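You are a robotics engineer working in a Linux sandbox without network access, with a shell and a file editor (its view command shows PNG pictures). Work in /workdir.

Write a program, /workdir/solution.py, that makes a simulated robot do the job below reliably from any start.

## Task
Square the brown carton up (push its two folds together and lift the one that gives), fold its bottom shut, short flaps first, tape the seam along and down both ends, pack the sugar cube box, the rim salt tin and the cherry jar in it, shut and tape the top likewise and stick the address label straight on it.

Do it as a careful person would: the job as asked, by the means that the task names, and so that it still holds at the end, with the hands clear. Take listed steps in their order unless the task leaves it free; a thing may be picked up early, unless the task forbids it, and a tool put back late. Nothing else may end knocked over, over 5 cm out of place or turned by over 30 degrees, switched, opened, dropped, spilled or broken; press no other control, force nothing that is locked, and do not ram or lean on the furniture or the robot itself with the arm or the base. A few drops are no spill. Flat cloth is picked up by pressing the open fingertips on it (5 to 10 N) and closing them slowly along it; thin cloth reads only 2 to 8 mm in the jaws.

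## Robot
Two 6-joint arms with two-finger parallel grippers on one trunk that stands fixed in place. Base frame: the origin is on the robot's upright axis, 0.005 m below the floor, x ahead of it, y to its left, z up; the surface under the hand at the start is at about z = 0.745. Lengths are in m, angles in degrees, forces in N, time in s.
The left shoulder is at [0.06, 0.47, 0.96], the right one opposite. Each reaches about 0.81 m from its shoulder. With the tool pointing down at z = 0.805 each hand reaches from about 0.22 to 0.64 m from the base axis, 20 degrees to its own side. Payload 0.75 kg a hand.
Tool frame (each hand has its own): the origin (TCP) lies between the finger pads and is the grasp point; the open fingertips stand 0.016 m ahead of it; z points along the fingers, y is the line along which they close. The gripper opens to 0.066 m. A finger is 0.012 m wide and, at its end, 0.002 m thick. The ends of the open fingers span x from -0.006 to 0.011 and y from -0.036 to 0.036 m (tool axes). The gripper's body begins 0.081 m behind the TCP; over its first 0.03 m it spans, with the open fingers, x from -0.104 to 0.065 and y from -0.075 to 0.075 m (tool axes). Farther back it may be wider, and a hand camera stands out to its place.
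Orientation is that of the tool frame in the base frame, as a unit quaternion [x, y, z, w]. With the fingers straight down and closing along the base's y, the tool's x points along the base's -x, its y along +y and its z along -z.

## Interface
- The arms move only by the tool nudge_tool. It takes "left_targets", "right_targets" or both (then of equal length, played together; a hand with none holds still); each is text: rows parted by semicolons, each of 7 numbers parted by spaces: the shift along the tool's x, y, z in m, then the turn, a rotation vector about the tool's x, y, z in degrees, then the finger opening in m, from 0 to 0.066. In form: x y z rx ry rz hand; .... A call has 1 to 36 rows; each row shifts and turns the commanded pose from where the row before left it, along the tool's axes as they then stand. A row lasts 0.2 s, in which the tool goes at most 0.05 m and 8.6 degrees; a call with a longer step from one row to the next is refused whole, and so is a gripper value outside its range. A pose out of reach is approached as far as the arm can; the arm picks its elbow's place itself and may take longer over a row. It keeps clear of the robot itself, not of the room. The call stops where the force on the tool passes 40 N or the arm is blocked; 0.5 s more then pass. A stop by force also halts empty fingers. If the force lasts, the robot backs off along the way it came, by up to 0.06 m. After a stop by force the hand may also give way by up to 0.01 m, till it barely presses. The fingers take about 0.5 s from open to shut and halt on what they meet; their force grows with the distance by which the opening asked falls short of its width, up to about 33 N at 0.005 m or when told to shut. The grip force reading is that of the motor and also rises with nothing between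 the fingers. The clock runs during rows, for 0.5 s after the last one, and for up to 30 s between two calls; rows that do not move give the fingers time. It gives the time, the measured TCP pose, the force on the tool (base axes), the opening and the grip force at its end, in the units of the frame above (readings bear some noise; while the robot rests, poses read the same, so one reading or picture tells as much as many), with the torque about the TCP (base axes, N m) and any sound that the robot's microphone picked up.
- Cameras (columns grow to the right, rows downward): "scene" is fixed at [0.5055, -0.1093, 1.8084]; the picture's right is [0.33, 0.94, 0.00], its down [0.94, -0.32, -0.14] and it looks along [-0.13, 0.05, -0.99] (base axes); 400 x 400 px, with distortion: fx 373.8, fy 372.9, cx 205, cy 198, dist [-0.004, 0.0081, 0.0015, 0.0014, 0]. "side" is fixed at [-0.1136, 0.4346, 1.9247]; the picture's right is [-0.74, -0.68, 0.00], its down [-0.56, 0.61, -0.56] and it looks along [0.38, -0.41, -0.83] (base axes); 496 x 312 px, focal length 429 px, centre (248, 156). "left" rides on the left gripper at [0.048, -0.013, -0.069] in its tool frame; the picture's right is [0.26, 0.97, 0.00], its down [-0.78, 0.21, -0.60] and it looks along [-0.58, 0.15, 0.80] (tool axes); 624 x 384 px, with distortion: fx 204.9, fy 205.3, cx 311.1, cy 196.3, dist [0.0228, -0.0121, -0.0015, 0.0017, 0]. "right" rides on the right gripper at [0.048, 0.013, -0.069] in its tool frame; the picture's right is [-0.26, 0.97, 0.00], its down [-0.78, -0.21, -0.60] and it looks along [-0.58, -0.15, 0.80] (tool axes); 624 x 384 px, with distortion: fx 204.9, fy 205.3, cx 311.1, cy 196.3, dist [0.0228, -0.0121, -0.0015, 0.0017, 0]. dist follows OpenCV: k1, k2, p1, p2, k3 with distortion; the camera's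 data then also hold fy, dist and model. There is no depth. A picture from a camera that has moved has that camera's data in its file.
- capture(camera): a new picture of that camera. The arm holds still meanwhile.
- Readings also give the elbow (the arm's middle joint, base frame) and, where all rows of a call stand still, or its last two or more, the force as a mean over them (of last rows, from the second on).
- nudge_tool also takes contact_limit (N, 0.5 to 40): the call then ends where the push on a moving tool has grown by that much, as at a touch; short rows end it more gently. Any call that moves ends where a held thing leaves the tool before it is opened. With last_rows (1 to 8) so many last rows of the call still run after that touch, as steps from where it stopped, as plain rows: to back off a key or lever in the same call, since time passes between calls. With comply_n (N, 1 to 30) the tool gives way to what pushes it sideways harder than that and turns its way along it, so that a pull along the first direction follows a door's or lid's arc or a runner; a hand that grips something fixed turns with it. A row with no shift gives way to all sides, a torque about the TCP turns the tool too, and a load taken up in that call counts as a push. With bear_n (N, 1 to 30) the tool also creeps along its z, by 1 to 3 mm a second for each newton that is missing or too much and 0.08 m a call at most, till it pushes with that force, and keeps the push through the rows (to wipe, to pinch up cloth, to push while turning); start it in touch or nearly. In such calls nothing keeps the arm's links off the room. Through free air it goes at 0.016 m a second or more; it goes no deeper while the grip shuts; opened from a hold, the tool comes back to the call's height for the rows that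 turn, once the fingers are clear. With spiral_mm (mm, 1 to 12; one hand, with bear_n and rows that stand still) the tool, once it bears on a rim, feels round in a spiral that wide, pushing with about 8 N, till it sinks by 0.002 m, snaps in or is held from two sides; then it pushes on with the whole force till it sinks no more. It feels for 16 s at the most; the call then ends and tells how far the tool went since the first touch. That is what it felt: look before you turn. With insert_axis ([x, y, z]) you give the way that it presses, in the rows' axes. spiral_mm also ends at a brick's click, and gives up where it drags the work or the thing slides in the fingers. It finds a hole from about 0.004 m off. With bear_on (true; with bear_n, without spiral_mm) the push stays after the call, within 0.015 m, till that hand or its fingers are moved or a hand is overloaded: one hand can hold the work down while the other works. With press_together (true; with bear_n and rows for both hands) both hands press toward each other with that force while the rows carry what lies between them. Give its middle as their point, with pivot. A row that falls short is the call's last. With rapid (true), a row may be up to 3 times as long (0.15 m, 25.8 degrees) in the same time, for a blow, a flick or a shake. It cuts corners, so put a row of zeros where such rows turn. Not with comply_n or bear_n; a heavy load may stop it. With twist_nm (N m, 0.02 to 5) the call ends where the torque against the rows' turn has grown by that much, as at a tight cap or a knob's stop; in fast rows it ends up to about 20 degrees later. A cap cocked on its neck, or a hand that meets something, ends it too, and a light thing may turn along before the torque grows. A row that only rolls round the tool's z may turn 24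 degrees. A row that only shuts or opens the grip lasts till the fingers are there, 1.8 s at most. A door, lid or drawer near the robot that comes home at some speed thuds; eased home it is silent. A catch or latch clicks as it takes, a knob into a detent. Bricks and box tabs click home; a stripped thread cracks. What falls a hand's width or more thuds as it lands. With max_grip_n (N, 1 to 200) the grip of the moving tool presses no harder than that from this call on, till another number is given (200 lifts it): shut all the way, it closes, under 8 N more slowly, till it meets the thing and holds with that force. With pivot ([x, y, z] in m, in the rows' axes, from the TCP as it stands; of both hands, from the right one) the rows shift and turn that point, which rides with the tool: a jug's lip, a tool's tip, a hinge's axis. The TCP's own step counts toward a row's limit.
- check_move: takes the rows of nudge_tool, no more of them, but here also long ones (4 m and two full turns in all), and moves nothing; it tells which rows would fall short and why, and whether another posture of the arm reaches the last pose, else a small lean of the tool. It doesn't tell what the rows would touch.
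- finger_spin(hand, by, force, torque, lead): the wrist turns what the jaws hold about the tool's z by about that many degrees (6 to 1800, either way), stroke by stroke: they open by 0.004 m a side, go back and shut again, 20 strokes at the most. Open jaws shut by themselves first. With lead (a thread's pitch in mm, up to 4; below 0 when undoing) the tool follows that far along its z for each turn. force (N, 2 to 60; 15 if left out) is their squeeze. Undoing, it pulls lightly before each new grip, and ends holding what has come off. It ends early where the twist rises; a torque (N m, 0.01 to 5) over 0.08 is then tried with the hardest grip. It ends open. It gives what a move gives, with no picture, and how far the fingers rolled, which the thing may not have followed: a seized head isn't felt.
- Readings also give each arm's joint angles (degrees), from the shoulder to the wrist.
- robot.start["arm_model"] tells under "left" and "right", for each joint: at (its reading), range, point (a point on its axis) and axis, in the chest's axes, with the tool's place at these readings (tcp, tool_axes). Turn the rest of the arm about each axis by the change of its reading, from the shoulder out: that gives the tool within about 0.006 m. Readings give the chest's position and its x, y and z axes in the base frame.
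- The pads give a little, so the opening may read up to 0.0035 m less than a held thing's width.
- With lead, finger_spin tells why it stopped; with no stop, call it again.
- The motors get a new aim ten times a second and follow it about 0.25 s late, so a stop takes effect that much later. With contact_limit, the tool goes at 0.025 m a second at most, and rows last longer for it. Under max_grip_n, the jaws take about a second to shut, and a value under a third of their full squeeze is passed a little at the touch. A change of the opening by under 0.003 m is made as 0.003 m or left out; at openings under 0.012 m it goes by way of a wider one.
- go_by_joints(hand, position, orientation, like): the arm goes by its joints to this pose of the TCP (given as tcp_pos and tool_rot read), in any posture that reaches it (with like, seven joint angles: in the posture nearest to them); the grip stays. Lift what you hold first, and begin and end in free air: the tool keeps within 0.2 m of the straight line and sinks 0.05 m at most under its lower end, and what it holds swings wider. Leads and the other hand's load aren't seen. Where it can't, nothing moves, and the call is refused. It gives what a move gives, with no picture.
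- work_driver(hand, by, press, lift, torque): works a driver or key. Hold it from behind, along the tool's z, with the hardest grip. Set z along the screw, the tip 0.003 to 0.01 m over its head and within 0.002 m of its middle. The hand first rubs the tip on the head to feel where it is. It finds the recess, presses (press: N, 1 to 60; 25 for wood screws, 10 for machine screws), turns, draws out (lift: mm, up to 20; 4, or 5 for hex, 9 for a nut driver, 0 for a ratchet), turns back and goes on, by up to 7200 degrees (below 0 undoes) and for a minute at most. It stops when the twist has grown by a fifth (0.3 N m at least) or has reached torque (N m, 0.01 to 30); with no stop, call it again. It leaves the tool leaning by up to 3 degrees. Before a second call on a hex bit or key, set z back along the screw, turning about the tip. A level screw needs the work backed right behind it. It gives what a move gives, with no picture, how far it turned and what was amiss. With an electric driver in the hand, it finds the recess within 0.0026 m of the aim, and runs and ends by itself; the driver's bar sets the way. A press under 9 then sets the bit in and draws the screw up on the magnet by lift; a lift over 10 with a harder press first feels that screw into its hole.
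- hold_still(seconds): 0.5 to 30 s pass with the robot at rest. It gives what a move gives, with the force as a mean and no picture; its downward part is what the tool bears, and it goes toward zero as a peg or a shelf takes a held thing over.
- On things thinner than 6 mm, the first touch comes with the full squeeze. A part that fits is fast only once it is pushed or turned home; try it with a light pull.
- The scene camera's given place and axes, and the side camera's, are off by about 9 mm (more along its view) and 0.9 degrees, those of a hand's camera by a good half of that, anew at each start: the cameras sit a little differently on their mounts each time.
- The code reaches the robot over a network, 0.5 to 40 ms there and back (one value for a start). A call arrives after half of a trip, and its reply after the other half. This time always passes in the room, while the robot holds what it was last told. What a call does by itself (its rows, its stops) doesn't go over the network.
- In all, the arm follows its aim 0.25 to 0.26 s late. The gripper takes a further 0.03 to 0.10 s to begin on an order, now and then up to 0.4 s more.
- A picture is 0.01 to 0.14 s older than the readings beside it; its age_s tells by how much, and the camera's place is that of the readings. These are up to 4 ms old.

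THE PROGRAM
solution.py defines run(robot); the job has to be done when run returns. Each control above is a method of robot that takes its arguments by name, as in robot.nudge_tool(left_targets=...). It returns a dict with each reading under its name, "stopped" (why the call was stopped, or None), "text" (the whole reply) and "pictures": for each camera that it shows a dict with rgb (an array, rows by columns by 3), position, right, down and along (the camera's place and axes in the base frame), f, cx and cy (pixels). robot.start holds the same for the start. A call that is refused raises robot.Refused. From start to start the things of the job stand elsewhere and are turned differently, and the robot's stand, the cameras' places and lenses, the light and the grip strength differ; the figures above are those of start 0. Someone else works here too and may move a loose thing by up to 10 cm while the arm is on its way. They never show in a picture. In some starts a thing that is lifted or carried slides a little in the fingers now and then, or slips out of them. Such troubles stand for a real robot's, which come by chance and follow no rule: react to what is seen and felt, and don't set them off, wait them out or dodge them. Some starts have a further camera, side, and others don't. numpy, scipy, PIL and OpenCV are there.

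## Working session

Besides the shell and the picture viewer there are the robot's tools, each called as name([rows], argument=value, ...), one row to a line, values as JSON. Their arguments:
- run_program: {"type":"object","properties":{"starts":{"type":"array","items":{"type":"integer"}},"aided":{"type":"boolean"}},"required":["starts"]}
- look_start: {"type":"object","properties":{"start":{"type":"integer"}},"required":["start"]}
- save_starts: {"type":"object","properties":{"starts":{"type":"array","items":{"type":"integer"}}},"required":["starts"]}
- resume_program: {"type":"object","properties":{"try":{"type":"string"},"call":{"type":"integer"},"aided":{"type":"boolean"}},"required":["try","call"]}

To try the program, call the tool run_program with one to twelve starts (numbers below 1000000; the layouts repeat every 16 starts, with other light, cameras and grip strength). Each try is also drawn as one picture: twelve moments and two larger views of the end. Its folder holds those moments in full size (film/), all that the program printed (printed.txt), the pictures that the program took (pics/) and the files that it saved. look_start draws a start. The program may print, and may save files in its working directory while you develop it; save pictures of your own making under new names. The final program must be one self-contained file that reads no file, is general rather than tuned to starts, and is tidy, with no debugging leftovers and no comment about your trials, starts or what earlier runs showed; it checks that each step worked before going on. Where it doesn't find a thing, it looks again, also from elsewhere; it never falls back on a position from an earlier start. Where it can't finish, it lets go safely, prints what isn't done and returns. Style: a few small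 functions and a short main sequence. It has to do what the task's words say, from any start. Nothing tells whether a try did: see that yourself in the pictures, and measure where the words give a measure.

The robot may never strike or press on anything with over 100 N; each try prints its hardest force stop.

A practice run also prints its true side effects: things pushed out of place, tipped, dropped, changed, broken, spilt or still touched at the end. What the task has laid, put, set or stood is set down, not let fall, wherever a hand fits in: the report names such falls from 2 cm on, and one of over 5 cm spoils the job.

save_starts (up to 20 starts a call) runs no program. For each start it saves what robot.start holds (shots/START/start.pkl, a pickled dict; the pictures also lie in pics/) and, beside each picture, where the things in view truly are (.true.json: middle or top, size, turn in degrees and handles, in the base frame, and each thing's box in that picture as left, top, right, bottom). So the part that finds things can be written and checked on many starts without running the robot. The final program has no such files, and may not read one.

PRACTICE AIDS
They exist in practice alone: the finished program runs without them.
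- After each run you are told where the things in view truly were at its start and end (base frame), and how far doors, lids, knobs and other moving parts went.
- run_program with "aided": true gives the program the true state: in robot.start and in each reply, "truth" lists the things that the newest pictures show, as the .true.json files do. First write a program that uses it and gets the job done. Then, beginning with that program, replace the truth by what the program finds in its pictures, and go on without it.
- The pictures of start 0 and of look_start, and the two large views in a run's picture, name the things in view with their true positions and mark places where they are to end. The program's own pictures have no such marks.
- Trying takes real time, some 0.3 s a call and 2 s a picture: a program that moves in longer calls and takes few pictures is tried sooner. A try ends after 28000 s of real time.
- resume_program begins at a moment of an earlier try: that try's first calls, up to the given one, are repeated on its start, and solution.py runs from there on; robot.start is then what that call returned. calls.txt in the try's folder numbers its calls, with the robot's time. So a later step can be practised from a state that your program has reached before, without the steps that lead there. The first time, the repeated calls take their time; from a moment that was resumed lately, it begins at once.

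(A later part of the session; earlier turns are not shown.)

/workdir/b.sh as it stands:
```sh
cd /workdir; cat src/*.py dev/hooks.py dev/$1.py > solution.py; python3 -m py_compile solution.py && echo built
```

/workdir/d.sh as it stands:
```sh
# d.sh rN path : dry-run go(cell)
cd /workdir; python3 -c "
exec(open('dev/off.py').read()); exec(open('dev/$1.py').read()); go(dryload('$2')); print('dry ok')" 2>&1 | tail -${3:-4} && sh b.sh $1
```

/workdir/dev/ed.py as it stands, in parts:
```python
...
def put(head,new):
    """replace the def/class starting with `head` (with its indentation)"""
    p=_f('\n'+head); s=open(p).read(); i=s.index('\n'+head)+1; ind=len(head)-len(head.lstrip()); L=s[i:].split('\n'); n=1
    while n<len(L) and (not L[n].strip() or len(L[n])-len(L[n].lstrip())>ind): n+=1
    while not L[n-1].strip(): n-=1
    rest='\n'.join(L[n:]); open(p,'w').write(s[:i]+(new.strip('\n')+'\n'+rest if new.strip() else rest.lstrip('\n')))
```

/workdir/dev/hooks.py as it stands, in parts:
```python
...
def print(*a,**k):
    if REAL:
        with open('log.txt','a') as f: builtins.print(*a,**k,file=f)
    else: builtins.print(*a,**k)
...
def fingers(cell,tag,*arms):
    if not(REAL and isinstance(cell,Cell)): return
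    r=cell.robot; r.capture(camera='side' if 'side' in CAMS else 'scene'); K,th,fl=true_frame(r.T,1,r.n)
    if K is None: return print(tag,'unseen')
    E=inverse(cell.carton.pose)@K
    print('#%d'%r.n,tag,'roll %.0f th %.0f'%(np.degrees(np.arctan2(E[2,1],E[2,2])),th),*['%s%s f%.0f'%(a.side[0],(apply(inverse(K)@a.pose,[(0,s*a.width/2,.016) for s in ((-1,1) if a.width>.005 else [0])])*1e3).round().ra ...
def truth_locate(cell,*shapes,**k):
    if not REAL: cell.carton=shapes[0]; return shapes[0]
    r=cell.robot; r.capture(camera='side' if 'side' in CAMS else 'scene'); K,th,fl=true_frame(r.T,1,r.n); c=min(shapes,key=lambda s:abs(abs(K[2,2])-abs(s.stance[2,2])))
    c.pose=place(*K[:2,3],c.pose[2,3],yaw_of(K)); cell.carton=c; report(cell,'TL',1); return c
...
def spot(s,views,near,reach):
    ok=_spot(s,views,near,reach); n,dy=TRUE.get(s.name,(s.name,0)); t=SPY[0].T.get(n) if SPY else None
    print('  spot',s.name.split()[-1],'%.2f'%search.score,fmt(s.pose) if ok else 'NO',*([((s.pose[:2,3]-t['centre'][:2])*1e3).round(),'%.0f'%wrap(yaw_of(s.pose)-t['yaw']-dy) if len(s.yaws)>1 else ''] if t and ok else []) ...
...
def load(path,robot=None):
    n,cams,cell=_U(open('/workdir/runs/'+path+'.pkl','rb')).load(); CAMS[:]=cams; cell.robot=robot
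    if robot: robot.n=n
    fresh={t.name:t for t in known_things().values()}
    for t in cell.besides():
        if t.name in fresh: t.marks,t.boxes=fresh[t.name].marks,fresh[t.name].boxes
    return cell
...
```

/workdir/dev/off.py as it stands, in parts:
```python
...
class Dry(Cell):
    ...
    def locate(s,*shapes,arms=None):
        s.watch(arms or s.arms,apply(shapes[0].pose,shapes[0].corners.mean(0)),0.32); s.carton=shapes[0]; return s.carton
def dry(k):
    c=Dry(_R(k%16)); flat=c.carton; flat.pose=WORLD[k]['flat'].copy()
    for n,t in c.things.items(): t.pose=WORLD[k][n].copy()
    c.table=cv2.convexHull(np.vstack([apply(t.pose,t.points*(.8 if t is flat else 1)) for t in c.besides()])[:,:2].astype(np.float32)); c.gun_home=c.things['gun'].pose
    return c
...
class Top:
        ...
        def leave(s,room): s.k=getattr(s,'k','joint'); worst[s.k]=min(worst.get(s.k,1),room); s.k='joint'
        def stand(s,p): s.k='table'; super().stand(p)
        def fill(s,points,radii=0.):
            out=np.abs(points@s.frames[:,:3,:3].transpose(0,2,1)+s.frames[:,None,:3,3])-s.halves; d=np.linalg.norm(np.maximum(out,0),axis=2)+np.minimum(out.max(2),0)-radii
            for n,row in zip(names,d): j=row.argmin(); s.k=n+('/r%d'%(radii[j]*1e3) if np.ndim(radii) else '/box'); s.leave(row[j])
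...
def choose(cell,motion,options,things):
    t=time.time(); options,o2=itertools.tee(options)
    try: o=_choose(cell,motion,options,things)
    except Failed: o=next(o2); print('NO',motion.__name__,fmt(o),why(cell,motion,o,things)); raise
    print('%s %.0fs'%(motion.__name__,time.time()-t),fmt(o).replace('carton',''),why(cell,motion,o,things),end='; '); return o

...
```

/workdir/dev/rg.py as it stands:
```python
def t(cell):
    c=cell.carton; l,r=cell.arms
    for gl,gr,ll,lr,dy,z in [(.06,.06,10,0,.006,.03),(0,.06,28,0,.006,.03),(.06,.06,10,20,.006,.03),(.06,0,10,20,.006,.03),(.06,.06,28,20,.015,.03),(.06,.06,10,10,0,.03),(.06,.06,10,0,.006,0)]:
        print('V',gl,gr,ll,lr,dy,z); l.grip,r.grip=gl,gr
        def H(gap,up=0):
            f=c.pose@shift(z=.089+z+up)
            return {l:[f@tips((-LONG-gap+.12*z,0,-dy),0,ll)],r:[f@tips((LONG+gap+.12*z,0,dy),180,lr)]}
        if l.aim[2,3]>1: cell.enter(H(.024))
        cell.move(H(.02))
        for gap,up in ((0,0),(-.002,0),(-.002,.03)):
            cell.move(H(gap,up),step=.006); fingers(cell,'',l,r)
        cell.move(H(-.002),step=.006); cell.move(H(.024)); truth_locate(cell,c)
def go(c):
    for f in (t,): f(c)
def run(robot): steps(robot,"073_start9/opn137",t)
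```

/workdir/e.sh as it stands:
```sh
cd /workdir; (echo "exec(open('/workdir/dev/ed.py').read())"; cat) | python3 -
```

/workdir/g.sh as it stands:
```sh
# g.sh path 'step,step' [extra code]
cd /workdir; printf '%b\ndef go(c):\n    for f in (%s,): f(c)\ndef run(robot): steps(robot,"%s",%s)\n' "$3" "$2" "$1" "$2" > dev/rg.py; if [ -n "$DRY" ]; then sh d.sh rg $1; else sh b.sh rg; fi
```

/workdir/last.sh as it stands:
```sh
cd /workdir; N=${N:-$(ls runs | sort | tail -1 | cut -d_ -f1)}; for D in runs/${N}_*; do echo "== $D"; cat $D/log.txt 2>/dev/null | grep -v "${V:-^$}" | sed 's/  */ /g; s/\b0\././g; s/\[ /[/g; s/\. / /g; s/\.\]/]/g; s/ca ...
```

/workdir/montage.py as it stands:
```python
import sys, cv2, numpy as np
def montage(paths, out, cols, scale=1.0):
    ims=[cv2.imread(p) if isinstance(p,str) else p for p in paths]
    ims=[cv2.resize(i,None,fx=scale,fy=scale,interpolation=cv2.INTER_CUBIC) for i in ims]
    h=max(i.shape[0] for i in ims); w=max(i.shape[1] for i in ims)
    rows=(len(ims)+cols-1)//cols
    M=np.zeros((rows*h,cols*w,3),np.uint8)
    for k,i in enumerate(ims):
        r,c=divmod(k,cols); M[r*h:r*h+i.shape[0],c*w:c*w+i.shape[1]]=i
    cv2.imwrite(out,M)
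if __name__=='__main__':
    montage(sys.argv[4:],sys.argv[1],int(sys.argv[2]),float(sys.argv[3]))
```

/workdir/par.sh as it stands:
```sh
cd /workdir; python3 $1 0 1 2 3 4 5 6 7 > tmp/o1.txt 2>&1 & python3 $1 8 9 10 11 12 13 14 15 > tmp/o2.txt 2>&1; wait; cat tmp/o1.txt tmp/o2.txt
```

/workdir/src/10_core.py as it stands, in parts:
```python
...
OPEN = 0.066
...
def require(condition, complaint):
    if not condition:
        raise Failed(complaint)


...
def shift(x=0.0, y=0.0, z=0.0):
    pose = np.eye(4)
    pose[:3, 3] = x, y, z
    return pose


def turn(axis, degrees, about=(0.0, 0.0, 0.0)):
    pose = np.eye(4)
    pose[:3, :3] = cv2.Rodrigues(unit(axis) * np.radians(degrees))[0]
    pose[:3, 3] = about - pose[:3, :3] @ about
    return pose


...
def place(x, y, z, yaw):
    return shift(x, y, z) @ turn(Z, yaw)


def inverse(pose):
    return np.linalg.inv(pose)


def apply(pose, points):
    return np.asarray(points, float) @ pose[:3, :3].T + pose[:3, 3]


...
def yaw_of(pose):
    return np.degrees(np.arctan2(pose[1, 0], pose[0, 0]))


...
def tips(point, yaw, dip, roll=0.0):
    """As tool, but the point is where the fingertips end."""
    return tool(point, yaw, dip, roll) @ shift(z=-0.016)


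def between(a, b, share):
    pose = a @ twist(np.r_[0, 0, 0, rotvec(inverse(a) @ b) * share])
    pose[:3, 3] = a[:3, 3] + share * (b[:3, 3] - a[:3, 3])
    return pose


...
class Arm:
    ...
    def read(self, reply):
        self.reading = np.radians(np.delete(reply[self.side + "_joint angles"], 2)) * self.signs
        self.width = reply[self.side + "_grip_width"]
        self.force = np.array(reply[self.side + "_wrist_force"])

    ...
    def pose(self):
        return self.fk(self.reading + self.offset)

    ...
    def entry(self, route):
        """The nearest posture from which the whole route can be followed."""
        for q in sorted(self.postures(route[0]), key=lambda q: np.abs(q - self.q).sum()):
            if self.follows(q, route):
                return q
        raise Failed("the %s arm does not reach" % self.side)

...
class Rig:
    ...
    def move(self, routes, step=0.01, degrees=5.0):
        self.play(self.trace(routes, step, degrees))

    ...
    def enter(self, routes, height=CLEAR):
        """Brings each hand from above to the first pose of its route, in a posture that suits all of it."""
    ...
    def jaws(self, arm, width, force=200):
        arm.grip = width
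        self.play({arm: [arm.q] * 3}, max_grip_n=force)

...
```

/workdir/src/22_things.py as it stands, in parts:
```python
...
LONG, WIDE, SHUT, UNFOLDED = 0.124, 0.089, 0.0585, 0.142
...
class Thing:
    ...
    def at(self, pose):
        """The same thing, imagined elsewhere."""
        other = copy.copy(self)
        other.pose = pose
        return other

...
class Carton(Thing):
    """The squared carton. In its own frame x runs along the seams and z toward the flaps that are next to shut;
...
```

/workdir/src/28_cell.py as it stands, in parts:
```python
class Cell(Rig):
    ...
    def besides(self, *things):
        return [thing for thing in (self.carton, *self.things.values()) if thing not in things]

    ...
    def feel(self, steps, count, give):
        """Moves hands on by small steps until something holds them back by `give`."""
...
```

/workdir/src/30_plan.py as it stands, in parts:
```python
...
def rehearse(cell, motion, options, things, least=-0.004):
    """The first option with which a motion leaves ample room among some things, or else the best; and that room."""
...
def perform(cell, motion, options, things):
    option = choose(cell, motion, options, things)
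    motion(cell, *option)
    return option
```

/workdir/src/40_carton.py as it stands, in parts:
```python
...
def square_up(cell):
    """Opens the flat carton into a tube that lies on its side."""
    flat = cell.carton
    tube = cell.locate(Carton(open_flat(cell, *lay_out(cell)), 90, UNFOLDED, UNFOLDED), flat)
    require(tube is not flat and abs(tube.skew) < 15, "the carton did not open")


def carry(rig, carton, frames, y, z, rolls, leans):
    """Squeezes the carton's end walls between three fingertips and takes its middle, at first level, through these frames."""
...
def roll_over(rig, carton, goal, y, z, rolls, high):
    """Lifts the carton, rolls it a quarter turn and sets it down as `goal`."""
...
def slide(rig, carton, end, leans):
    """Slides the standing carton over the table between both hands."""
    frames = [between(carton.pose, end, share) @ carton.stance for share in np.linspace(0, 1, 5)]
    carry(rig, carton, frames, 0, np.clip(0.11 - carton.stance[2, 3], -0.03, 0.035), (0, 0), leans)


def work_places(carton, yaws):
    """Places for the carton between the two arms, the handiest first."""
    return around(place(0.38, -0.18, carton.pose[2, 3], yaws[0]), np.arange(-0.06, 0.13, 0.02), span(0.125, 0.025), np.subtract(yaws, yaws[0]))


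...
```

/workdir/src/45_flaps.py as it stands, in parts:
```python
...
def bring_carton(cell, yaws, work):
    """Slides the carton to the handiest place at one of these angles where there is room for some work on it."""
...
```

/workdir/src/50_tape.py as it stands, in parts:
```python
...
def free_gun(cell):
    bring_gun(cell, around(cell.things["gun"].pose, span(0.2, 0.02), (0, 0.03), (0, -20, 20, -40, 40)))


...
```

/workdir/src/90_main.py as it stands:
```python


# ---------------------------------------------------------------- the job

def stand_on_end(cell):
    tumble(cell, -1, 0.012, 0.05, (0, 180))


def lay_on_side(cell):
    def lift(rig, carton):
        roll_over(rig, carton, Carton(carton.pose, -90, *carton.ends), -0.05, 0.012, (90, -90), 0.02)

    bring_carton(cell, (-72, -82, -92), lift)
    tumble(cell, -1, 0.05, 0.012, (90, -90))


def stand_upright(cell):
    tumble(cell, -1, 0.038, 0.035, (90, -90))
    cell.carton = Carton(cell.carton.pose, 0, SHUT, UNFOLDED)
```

```bash
cd /workdir && sh e.sh <<'E'
put("def carry(", '')
put("def roll_over(", '''def roll_over(rig, carton, goal, spot, roll, high):
    """Lifts the carton between the fingertips, rolls it over and sets it down as `goal`.

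    The end walls are held at a spot (y, z) of the carton. The right hand rolls it, and the left is only a pivot."""
    left, right = rig.arms
    rig.stand(apply(goal.pose, goal.corners * 0.6))
    stages = [(carton, 0), (carton, high), (carton.at(goal.pose), high),
              *((Carton(goal.pose, angle, *carton.ends), 0.018) for angle in np.linspace(carton.roll, goal.roll, 13)), (goal, -0.001)]
    frames = [shift(z=lift) @ stage.frame for stage, lift in stages]
    for frame in frames[1:]:
        rig.fill(apply(frame @ inverse(carton.stance), carton.points))

    def holds(frames, gap):
        half = np.array([LONG + gap, 0.0008 * carton.skew, 0])
        middle = np.r_[np.radians(carton.skew) * spot[0], spot]
        rolled = [frame @ tips(middle + half, 180, 0, roll + carton.roll) for frame in frames]
        return {left: [tips(apply(frame, middle - half), yaw_of(frame), 9) for frame in frames],
                right: [pose @ turn(Y, -8 * pose[2, 0], (0, 0, 0.016)) for pose in rolled]}

    left.grip, right.grip = 0.0, OPEN
    rig.enter(holds(frames, 0.024))
    rig.move(holds(frames[:1], 0.005))
    rig.feel({left: 0.001 * frames[0][:3, 0], right: -0.001 * frames[0][:3, 0]}, 12, 0.0065)
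    gap = (right.aim - holds(frames[:1], 0)[right][0])[:3, 3] @ frames[0][:3, 0]
    fingers(rig, "gap %.4f" % gap, *rig.arms)
    rig.move(holds(frames[1:], gap), step=0.007, degrees=4)
    fingers(rig, "carried", *rig.arms)
    rig.move(holds(frames[-1:], 0.028), step=0.007)
''')
put("def slide(", '''def slide(rig, carton, end, side, roll):
    """Drags the standing carton over the table by one of its long flaps."""
    right, pinch = rig.right, carton.stance @ tips((0, side * 0.087, 0.108), 0, 90, roll)
    route = [between(carton.pose, end, share) for share in np.linspace(0, 1, 5)]
    rig.stand(apply(end, carton.corners * 0.6))
    rig.fill(np.vstack([apply(pose, carton.points) for pose in route[1:]]))
    right.grip = 0.05
    rig.enter({right: [shift(z=0.06) @ carton.pose @ pinch, *(pose @ pinch for pose in route)]})
    rig.move({right: [carton.pose @ pinch]})
    rig.jaws(right, 0)
    rig.holds(right, 0.0005, 0.008, "flap")
    rig.move({right: [*(shift(z=0.006) @ pose @ pinch for pose in route), shift(z=0.002) @ end @ pinch]}, step=0.008, degrees=3)
    rig.jaws(right, 0.05)
    rig.move({right: [shift(z=0.06) @ end @ pinch]}, step=0.02)
''')
put("def tumble(", '''def tumbles(carton, rolls, spots):
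    """The ways to roll the carton over to one of these rolls, held at one of these spots."""
    return ((carton, Carton(pose, roll, *carton.ends), *way) for pose in work_places(carton, (-72, -82, -62, -92, -102))
            for roll, *way in itertools.product(rolls, spots, (0, 180), (0.02, 0.09)))


def tumble(cell, ways):
    carton = cell.carton
    _, goal, *_ = perform(cell, roll_over, ways, cell.besides(carton))
    require(cell.locate(goal, carton) is goal, "the carton did not roll over")
''')
put("def bring_carton(", '''def bring_carton(cell, yaws, work):
    """Slides the carton to the handiest place at one of these angles where there is room for some work on it."""
    carton, things = cell.carton, cell.besides(cell.carton)

    def ways(end):
        return itertools.product([carton], [end], (-1, 1), (0, 180))

    def work_on_the_carton(rig, end):
        rig.fill(apply(end, carton.points))
        work(rig, carton.at(end))
        rehearse(cell, slide, ways(end), things)

    end, = choose(cell, work_on_the_carton, zip(work_places(carton, yaws)), things)
    perform(cell, slide, ways(end), things)
    carton.pose = end
    return cell.locate(carton)
''')
put("def stand_on_end(", '''def stand_on_end(cell):
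    tumble(cell, tumbles(cell.carton, [0], [(0.01, 0), (0.026, 0)]))
''')
put("def lay_on_side(", '''def turn_upright(cell):
    def ways(carton):
        return [(carton, Carton(carton.pose, roll, *carton.ends), (0, 0.027), 180, 0.02) for roll in (180, -180)]

    def room_to_roll(rig, carton):
        rig.leave(rehearse(cell, roll_over, ways(carton), cell.besides(cell.carton), rig.least)[1])

    tumble(cell, ways(bring_carton(cell, (-72, -82, -62, -92, -102), room_to_roll)))
    cell.carton = Carton(cell.carton.pose, 0, SHUT, UNFOLDED)
''')
put("def stand_upright(", '')
E
sed -i 's/(0, 0.027), 180, 0.02)/(0, -0.027), 180, 0.02)/' src/90_main.py
cat > tmp/p1.py <<'E'
exec(open('/workdir/dev/off.py').read())
import io,contextlib
for k in map(int,sys.argv[1:]):
    print('\n%d:'%k,end=' '); f='/workdir/tmp/sq%d.pkl'%k
    try:
        if not os.path.exists(f):
            c=dry(k)
            with contextlib.redirect_stdout(io.StringIO()):
                try: free_gun(c)
                except Failed as e: pass
                square_up(c)
            c.robot=None; pickle.dump(c,open(f,'wb'))
        c=pickle.load(open(f,'rb'))
        stand_on_end(c); c.carton=Carton(place(.4,-.2,c.carton.pose[2,3],-45),0,UNFOLDED,SHUT); turn_upright(c)
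    except Failed as e: print('FAIL',e)
E
sh par.sh tmp/p1.py 2>&1 | sed 's/\b0\././g' | cut -c1-250
```

```text
0: FAIL there is no room to open the carton

1: roll_over 6s [(.342 -.232 -87) (.400 -.180 -72) [.01 0] 0 .02] base/box=7; work_on_the_carton 1s [(.380 -.230 -72)] ; slide 0s [(.400 -.200 -45) (.380 -.230 -72) -1 0] ; roll_over 0s [(.380 -.230 -72) (.380 -.230 -72) [0 -.027] 180 .02] ; 
2: roll_over 0s [(.353 -.181 -89) (.400 -.180 -72) [.01 0] 0 .02] ; work_on_the_carton 0s [(.380 -.180 -72)] ; slide 0s [(.400 -.200 -45) (.380 -.180 -72) -1 0] ; roll_over 0s [(.380 -.180 -72) (.380 -.180 -72) [0 -.027] 180 .02] ; 
3: roll_over 33s [(.416 -.265 -68) (.380 -.180 -72) [.026 0] 0 .02] gun/r15=2 base/box=3; work_on_the_carton 11s [(.400 -.180 -92)] joint=9; slide 0s [(.400 -.200 -45) (.400 -.180 -92) -1 0] ; roll_over 0s [(.400 -.180 -92) (.400 -.180 -92) [0 -.027]
4: roll_over 0s [(.362 -.201 -85) (.400 -.180 -72) [.026 0] 0 .02] ; work_on_the_carton 9s [(.340 -.255 -82)] joint=13; slide 0s [(.400 -.200 -45) (.340 -.255 -82) -1 0] table=13; roll_over 0s [(.340 -.255 -82) (.340 -.255 -82) [0 -.027] 180 .02] tin
5: roll_over 0s [(.393 -.236 -95) (.400 -.180 -72) [.01 0] 0 .02] ; work_on_the_carton 0s [(.380 -.205 -82)] ; slide 0s [(.400 -.200 -45) (.380 -.205 -82) -1 0] ; roll_over 0s [(.380 -.205 -82) (.380 -.205 -82) [0 -.027] 180 .02] ; 
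6: roll_over 11s [(.358 -.176 -95) (.360 -.180 -92) [.026 0] 0 .02] jar/r15=2 base/box=9 joint=10; work_on_the_carton 6s [(.400 -.080 -82)] joint=5; slide 0s [(.400 -.200 -45) (.400 -.080 -82) -1 0] leaflet/box=0; roll_over 0s [(.400 -.080 -82) (.400
7: roll_over 0s [(.380 -.099 -95) (.400 -.180 -72) [.01 0] 180 .09] ; work_on_the_carton 0s [(.380 -.180 -72)] ; slide 0s [(.400 -.200 -45) (.380 -.180 -72) -1 0] ; roll_over 0s [(.380 -.180 -72) (.380 -.180 -72) [0 -.027] 180 .02] ; 
8: roll_over 0s [(.413 -.254 -75) (.400 -.180 -72) [.026 0] 0 .02] ; work_on_the_carton 6s [(.400 -.305 -72)] ; slide 0s [(.400 -.200 -45) (.400 -.305 -72) -1 0] ; roll_over 0s [(.400 -.305 -72) (.400 -.305 -72) [0 -.027] 180 .02] ; 
9: roll_over 0s [(.364 -.256 -85) (.380 -.180 -82) [.026 0] 0 .02] ; work_on_the_carton 7s [(.360 -.230 -72)] joint=10; slide 0s [(.400 -.200 -45) (.360 -.230 -72) -1 0] ; roll_over 0s [(.360 -.230 -72) (.360 -.230 -72) [0 -.027] 180 .02] box/r15=9; 
10: roll_over 25s [(.362 -.201 -85) (.400 -.180 -72) [.01 0] 0 .02] feeder/r15=11; work_on_the_carton 10s [(.380 -.180 -82)] joint=2; slide 0s [(.400 -.200 -45) (.380 -.180 -82) -1 0] ; roll_over 0s [(.380 -.180 -82) (.380 -.180 -82) [0 -.027] 180 .0
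11: roll_over 0s [(.402 -.201 -85) (.400 -.180 -72) [.026 0] 180 .02] ; work_on_the_carton 0s [(.360 -.180 -72)] ; slide 0s [(.400 -.200 -45) (.360 -.180 -72) -1 0] ; roll_over 0s [(.360 -.180 -72) (.360 -.180 -72) [0 -.027] 180 .02] ; 
12: roll_over 1s [(.370 -.316 -85) (.380 -.230 -82) [.01 0] 0 .02] ; work_on_the_carton 1s [(.360 -.230 -72)] ; slide 0s [(.400 -.200 -45) (.360 -.230 -72) -1 0] ; roll_over 0s [(.360 -.230 -72) (.360 -.230 -72) [0 -.027] 180 .02] ; 
13: roll_over 0s [(.358 -.201 -95) (.400 -.180 -72) [.026 0] 180 .02] ; work_on_the_carton 10s [(.400 -.155 -82)] joint=10; slide 0s [(.400 -.200 -45) (.400 -.155 -82) -1 0] ; roll_over 0s [(.400 -.155 -82) (.400 -.155 -82) [0 -.027] 180 .02] box/r15
14: roll_over 23s [(.356 -.181 -95) (.400 -.180 -62) [.01 0] 180 .09] gun/r30=11 tin/r15=12; work_on_the_carton 9s [(.340 -.130 -82)] joint=9; slide 0s [(.400 -.200 -45) (.340 -.130 -82) -1 0] ; roll_over 0s [(.340 -.130 -82) (.340 -.130 -82) [0 -.02
15: roll_over 24s [(.364 -.181 -85) (.380 -.180 -82) [.026 0] 0 .02] gun/r15=7; work_on_the_carton 5s [(.460 -.155 -82)] ; slide 0s [(.400 -.200 -45) (.460 -.155 -82) -1 0] ; roll_over 0s [(.460 -.155 -82) (.460 -.155 -82) [0 -.027] 180 .02] tin/r15=
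```

```bash
cd /workdir && DRY=1 sh g.sh 073_start9/opn137 'stand_on_end,seal,turn_upright'
```

```text
roll_over 0s [(0.359 -0.262 -86) (0.380 -0.180 -82) [0.026 0] 0 0.02] ; work_on_the_carton 0s [(0.400 -0.180 -42)] ; slide 0s [(0.380 -0.180 -82) (0.400 -0.180 -42) -1 0] ; run_tape 0s [(0.400 -0.180 -42) 118 0] ; work_on_the_carton 8s [(0.360 -0.230 -72)] joint=12; slide 0s [(0.400 -0.180 -42) (0.360 -0.230 -72) -1 0] ; roll_over 0s [(0.360 -0.230 -72) (0.360 -0.230 -72) [0 -0.027] 180 0.02] box/r15=11; dry ok
built
```

resume_program(try="073_start9", call=137, aided=true)

```text
start 9: the program ran to its end; ended at 268 s after 36 calls; force stops 0; side effects: gift carton front bottom is still touched; picture: runs/082_start9/film.png
truly, at the start (base frame, m): brown carton middle [0.25, -0.17, 0.741], turned -92.0 degrees; sugar cube box middle [0.351, 0.035, 0.756], turned -36.0 degrees; brown carton inside top [0.201, -0.169, 0.828], turned -92.0 degrees; rim salt tin middle [0.323, 0.247, 0.756], turned 69.0 degrees; cherry jar middle [0.349, 0.159, 0.769], turned 45.0 degrees; address label middle [0.489, 0.055, 0.814], turned -91.0 degrees; label feeder middle [0.515, 0.055, 0.777], turned -91.0 degrees; brown carton left top flap middle [0.346, -0.138, 0.748], turned to 0.0 degrees (shut 90.0, open 0.0); brown carton left wall middle [0.251, -0.135, 0.748], turned to 2.0 degrees (shut 90.0, open 0.0); brown carton front top flap middle [0.349, -0.173, 0.741], turned to 0.0 degrees (shut 90.0, open 0.0); brown carton left bottom flap middle [0.156, -0.133, 0.748], turned to 0.0 degrees (shut 90.0, open 0.0); brown carton back top flap middle [0.344, -0.343, 0.751], turned to 0.0 degrees (shut 90.0, open 0.0); brown carton back wall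 middle [0.245, -0.34, 0.751], turned to 178.0 degrees (shut 90.0, open 0.0); brown carton front bottom flap middle [0.151, -0.168, 0.741], turned to 0.0 degrees (shut 90.0, open 0.0); brown carton back bottom flap middle [0.147, -0.337, 0.751], turned to 0.0 degrees (shut 90.0, open 0.0)
truly, at the end (base frame, m): brown carton middle [0.284, -0.202, 0.794], turned -78.0 degrees; sugar cube box middle [0.351, 0.035, 0.756], turned -36.0 degrees; rim salt tin middle [0.323, 0.247, 0.756], turned 69.0 degrees; cherry jar middle [0.349, 0.159, 0.769], turned 45.0 degrees; address label middle [0.489, 0.055, 0.814], turned -91.0 degrees; brown carton back bottom flap middle [0.258, -0.264, 0.982], turned to 0.0 degrees (shut 90.0, open 0.0); brown carton left bottom flap middle [0.204, -0.124, 0.913], turned to 0.0 degrees (shut 90.0, open 0.0); brown carton back wall middle [0.349, -0.241, 0.95], turned to 103.4 degrees (shut 90.0, open 0.0); brown carton left wall middle [0.291, -0.103, 0.882], turned to 76.6 degrees (shut 90.0, open 0.0); brown carton right bottom flap middle [0.255, -0.362, 0.892], turned to -0.0 degrees (shut 90.0, open 0.0); brown carton right wall middle [0.342, -0.34, 0.862], turned to 76.6 degrees (shut 90.0, open 0.0); brown carton back top flap middle [0.44, -0.219, 0.918], turned to 0.0 degrees (shut 90.0, open 0.0); brown carton left top flap middle [0.378, -0.081, 0.852], turned to -0.0 degrees (shut 90.0, open 0.0); brown carton front bottom flap middle [0.194, -0.224, 0.827], turned to 1.8 degrees (shut 90.0, open 0.0); brown carton right top flap middle [0.429, -0.319, 0.831], turned to -0.3 degrees (shut 90.0, open 0.0); brown carton front top flap middle [0.375, -0.179, 0.763], turned to 1.5 degrees (shut 90.0, open 0.0)
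truly, parts that move: brown carton left top flap turns from 90 (shut) to 0 (open) degrees: 0 at the start, 0 to 0 on the way, -0 at the end; brown carton left wall turns from 90 (shut) to 0 (open) degrees: 2 at the start, 2 to 87 on the way, 76.6 at the end; brown carton front top flap turns from 90 (shut) to 0 (open) degrees: 0 at the start, 0 to 7.6 on the way, 1.5 at the end; brown carton left bottom flap turns from 90 (shut) to 0 (open) degrees: 0 at the start, 0 to 0 on the way, 0 at the end; brown carton back top flap turns from 90 (shut) to 0 (open) degrees: 0 at the start, 0 to 0 on the way, 0 at the end; brown carton back wall turns from 90 (shut) to 0 (open) degrees: 178 at the start, 93 to 178 on the way, 103.4 at the end; brown carton front bottom flap turns from 90 (shut) to 0 (open) degrees: 0 at the start, 0 to 1.8 on the way, 1.8 at the end; brown carton back bottom flap turns from 90 (shut) to 0 (open) degrees: 0 at the start, 0 to 0 on the way, 0 at the end
```

```bash
cd /workdir && sh last.sh
```

```text
== runs/082_start9
 plan roll_over 0s room 15 [(.359 -.262 -86) (.380 -.180 -82) [.026 0] 0 .02]
#149 gap -.0010 roll 90 th 82 l[-123 21 -] f30 r[130 30 -30 129 30 36] f19 lag 6
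#152 carried roll 34 th 86 l[-126 5 -23] f16 r[126 -23 -48 126 14 7] f12 lag 6
#171 LOC (.329 -.223 -81) moved (.036 -.057 1) skew 6 hits [13, 46, 24, 102] err [-4 -12 45] yaw 3.4 roll 71 tilt -4.7 th 77 fl 0 0 1 0 | 0 0 ? 0
FAILED the carton did not roll over ['stand_on_end', 'tumble', 'require']
#172 err [-4 -12 45] yaw 3.4 roll 71 tilt -4.7 th 77 fl 0 0 1 0 | 0 0 1 0
SAVED fail @ 172 t 267 real 87
```

```bash
cd /workdir && cat > tmp/x.txt <<'E'
def t(cell):
    c=cell.carton; l,r=cell.arms
    for name,gl,gr,roll,spot in (('A',0,OPEN,90,(.012,.03)),('B',.014,.014,0,(.01,.034))):
        print(name); l.grip,r.grip=gl,gr
        def holds(frames, gap):
            half = np.array([LONG + gap, 0.0008 * c.skew, 0]); middle = np.r_[np.radians(c.skew) * spot[0], spot]
            rolled = [frame @ tips(middle + half, 180, 0, roll + c.roll) for frame in frames]
            return {l: [tips(apply(frame, middle - half), yaw_of(frame), 9) for frame in frames], r: [pose @ turn(Y, -8 * pose[2, 0], (0, 0, 0.016)) for pose in rolled]}
        fr=[c.frame]+([shift(z=.018)@Carton(c.pose@shift(y=.03),a,*c.ends).frame for a in range(90,-1,-10)] if name=='A' else [shift(z=z)@c.pose@shift(y=.03)@c.stance for z in np.linspace(.01,.125,10)])
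        if name=='A':
            try: r.entry(holds(fr,.024)[r])
            except Failed: roll=-90
        cell.enter(holds(fr,.024)); cell.move(holds(fr[:1],.006)); cell.feel({l: 0.001 * fr[0][:3, 0], r: -0.001 * fr[0][:3, 0]}, 14, 0.0065)
        gap = (r.aim - holds(fr[:1], 0)[r][0])[:3, 3] @ fr[0][:3, 0]; fingers(cell,'',l,r)
        for a,b in ((1,2),(2,5),(5,8),(8,11)): cell.move(holds(fr[a:b],gap),step=.007,degrees=4); fingers(cell,'f%d'%b,l,r)
        if name=='A': cell.move(holds(fr[::-1],gap),step=.007,degrees=4); fingers(cell,'back',l,r); cell.move(holds(fr[:1],.026)); truth_locate(cell,c)
E
DRY=1 sh g.sh 073_start9/opn137 't' "$(cat tmp/x.txt)"
```

```text
A
B
dry ok
built
```

resume_program(try="073_start9", call=137, aided=true)

```text
start 9: the program ran to its end; ended at 281 s after 49 calls; force stops 0; side effects: gift carton right is still touched; gift carton left is still touched; picture: runs/083_start9/film.png
truly, at the start (base frame, m): brown carton middle [0.25, -0.17, 0.741], turned -92.0 degrees; sugar cube box middle [0.351, 0.035, 0.756], turned -36.0 degrees; brown carton inside top [0.201, -0.169, 0.828], turned -92.0 degrees; rim salt tin middle [0.323, 0.247, 0.756], turned 69.0 degrees; cherry jar middle [0.349, 0.159, 0.769], turned 45.0 degrees; address label middle [0.489, 0.055, 0.814], turned -91.0 degrees; label feeder middle [0.515, 0.055, 0.777], turned -91.0 degrees; brown carton left top flap middle [0.346, -0.138, 0.748], turned to 0.0 degrees (shut 90.0, open 0.0); brown carton left wall middle [0.251, -0.135, 0.748], turned to 2.0 degrees (shut 90.0, open 0.0); brown carton front top flap middle [0.349, -0.173, 0.741], turned to 0.0 degrees (shut 90.0, open 0.0); brown carton left bottom flap middle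 [0.156, -0.133, 0.748], turned to 0.0 degrees (shut 90.0, open 0.0); brown carton back top flap middle [0.344, -0.343, 0.751], turned to 0.0 degrees (shut 90.0, open 0.0); brown carton back wall middle [0.245, -0.34, 0.751], turned to 178.0 degrees (shut 90.0, open 0.0); brown carton front bottom flap middle [0.151, -0.168, 0.741], turned to 0.0 degrees (shut 90.0, open 0.0); brown carton back bottom flap middle [0.147, -0.337, 0.751], turned to 0.0 degrees (shut 90.0, open 0.0)
truly, at the end (base frame, m): brown carton middle [0.317, -0.282, 0.867], turned -89.0 degrees; sugar cube box middle [0.351, 0.035, 0.756], turned -36.0 degrees; brown carton inside top [0.347, -0.273, 0.962], turned -89.0 degrees; rim salt tin middle [0.323, 0.247, 0.756], turned 69.0 degrees; cherry jar middle [0.349, 0.159, 0.769], turned 45.0 degrees; address label middle [0.489, 0.055, 0.814], turned -91.0 degrees; brown carton right wall middle [0.384, -0.401, 0.937], turned to 86.6 degrees (shut 90.0, open 0.0); brown carton left wall middle [0.378, -0.159, 0.915], turned to 86.6 degrees (shut 90.0, open 0.0); brown carton left bottom flap middle [0.313, -0.154, 0.985], turned to 0.0 degrees (shut 90.0, open 0.0); brown carton right bottom flap middle [0.319, -0.397, 1.006], turned to -0.0 degrees (shut 90.0, open 0.0); brown carton right top flap middle [0.448, -0.406, 0.867], turned to -0.0 degrees (shut 90.0, open 0.0); brown carton left top flap middle [0.442, -0.163, 0.845], turned to 0.0 degrees (shut 90.0, open 0.0); brown carton back wall middle [0.444, -0.278, 0.985], turned to 93.4 degrees (shut 90.0, open 0.0); brown carton back bottom flap middle [0.377, -0.273, 1.057], turned to 0.0 degrees (shut 90.0, open 0.0); brown carton front bottom flap middle [0.25, -0.277, 0.94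], turned to 0.7 degrees (shut 90.0, open 0.0); brown carton back top flap middle [0.512, -0.283, 0.912], turned to 0.0 degrees (shut 90.0, open 0.0)
truly, parts that move: brown carton left top flap turns from 90 (shut) to 0 (open) degrees: 0 at the start, 0 to 0 on the way, 0 at the end; brown carton left wall turns from 90 (shut) to 0 (open) degrees: 2 at the start, 2 to 90 on the way, 86.6 at the end; brown carton front top flap turns from 90 (shut) to 0 (open) degrees: 0 at the start, 0 to 0.2 on the way, 0.2 at the end; brown carton left bottom flap turns from 90 (shut) to 0 (open) degrees: 0 at the start, 0 to 0 on the way, 0 at the end; brown carton back top flap turns from 90 (shut) to 0 (open) degrees: 0 at the start, 0 to 0 on the way, 0 at the end; brown carton back wall turns from 90 (shut) to 0 (open) degrees: 178 at the start, 90 to 178 on the way, 93.4 at the end; brown carton front bottom flap turns from 90 (shut) to 0 (open) degrees: 0 at the start, 0 to 0.7 on the way, 0.7 at the end; brown carton back bottom flap turns from 90 (shut) to 0 (open) degrees: 0 at the start, 0 to 0 on the way, 0 at the end
```

```bash
cd /workdir && sh last.sh; cat tmp/x.txt
```

```text
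== runs/083_start9
A
#151 roll 90 th 90 l[-126 7 29] f34 r[124 -17 32 124 49 32] f21 lag 6
#153 f2 roll 90 th 88 l[-126 8 30] f12 r[125 -16 32 126 49 33] f11 lag 7
#155 f5 roll 60 th 88 l[-127 10 28] f12 r[124 -16 32 126 50 32] f19 lag 8
#157 f8 roll 30 th 89 l[-126 11 27] f15 r[125 -15 33 127 51 33] f10 lag 8
#159 f11 roll 0 th 88 l[-127 14 28] f24 r[125 -14 34 127 52 34] f11 lag 9
#162 back roll 91 th 90 l[-127 8 31] f9 r[124 -16 33 124 49 33] f13 lag 7
#164 TL err [  -] yaw .0 roll 90 tilt .1 th 82 fl 0 0 0 0 | 0 0 0 0
B
#177 roll 90 th 81 l[-125 6 42 -126 6 28] f34 r[127 14 25 127 14 39] f21 lag 7
#179 f2 roll 88 th 85 l[-126 6 42 -127 6 28] f26 r[126 14 25 126 14 39] f7 lag 6
#181 f5 roll 77 th 85 l[-126 7 42 -127 10 28] f20 r[126 15 24 126 12 38] f17 lag 6
#183 f8 roll 61 th 86 l[-127 9 41 -127 16 28] f18 r[125 15 24 126 8 36] f18 lag 6
#185 f11 roll 43 th 87 l[-127 11 40 -127 22 31] f14 r[126 16 23 126 5 32] f11 lag 7
SAVED t185 @ 185 t 280 real 108
def t(cell):
    c=cell.carton; l,r=cell.arms
    for name,gl,gr,roll,spot in (('A',0,OPEN,90,(.012,.03)),('B',.014,.014,0,(.01,.034))):
        print(name); l.grip,r.grip=gl,gr
        def holds(frames, gap):
            half = np.array([LONG + gap, 0.0008 * c.skew, 0]); middle = np.r_[np.radians(c.skew) * spot[0], spot]
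            rolled = [frame @ tips(middle + half, 180, 0, roll + c.roll) for frame in frames]
            return {l: [tips(apply(frame, middle - half), yaw_of(frame), 9) for frame in frames], r: [pose @ turn(Y, -8 * pose[2, 0], (0, 0, 0.016)) for pose in rolled]}
        fr=[c.frame]+([shift(z=.018)@Carton(c.pose@shift(y=.03),a,*c.ends).frame for a in range(90,-1,-10)] if name=='A' else [shift(z=z)@c.pose@shift(y=.03)@c.stance for z in np.linspace(.01,.125,10)])
        if name=='A':
            try: r.entry(holds(fr,.024)[r])
            except Failed: roll=-90
        cell.enter(holds(fr,.024)); cell.move(holds(fr[:1],.006)); cell.feel({l: 0.001 * fr[0][:3, 0], r: -0.001 * fr[0][:3, 0]}, 14, 0.0065)
        gap = (r.aim - holds(fr[:1], 0)[r][0])[:3, 3] @ fr[0][:3, 0]; fingers(cell,'',l,r)
        for a,b in ((1,2),(2,5),(5,8),(8,11)): cell.move(holds(fr[a:b],gap),step=.007,degrees=4); fingers(cell,'f%d'%b,l,r)
        if name=='A': cell.move(holds(fr[::-1],gap),step=.007,degrees=4); fingers(cell,'back',l,r); cell.move(holds(fr[:1],.026)); truth_locate(cell,c)
```

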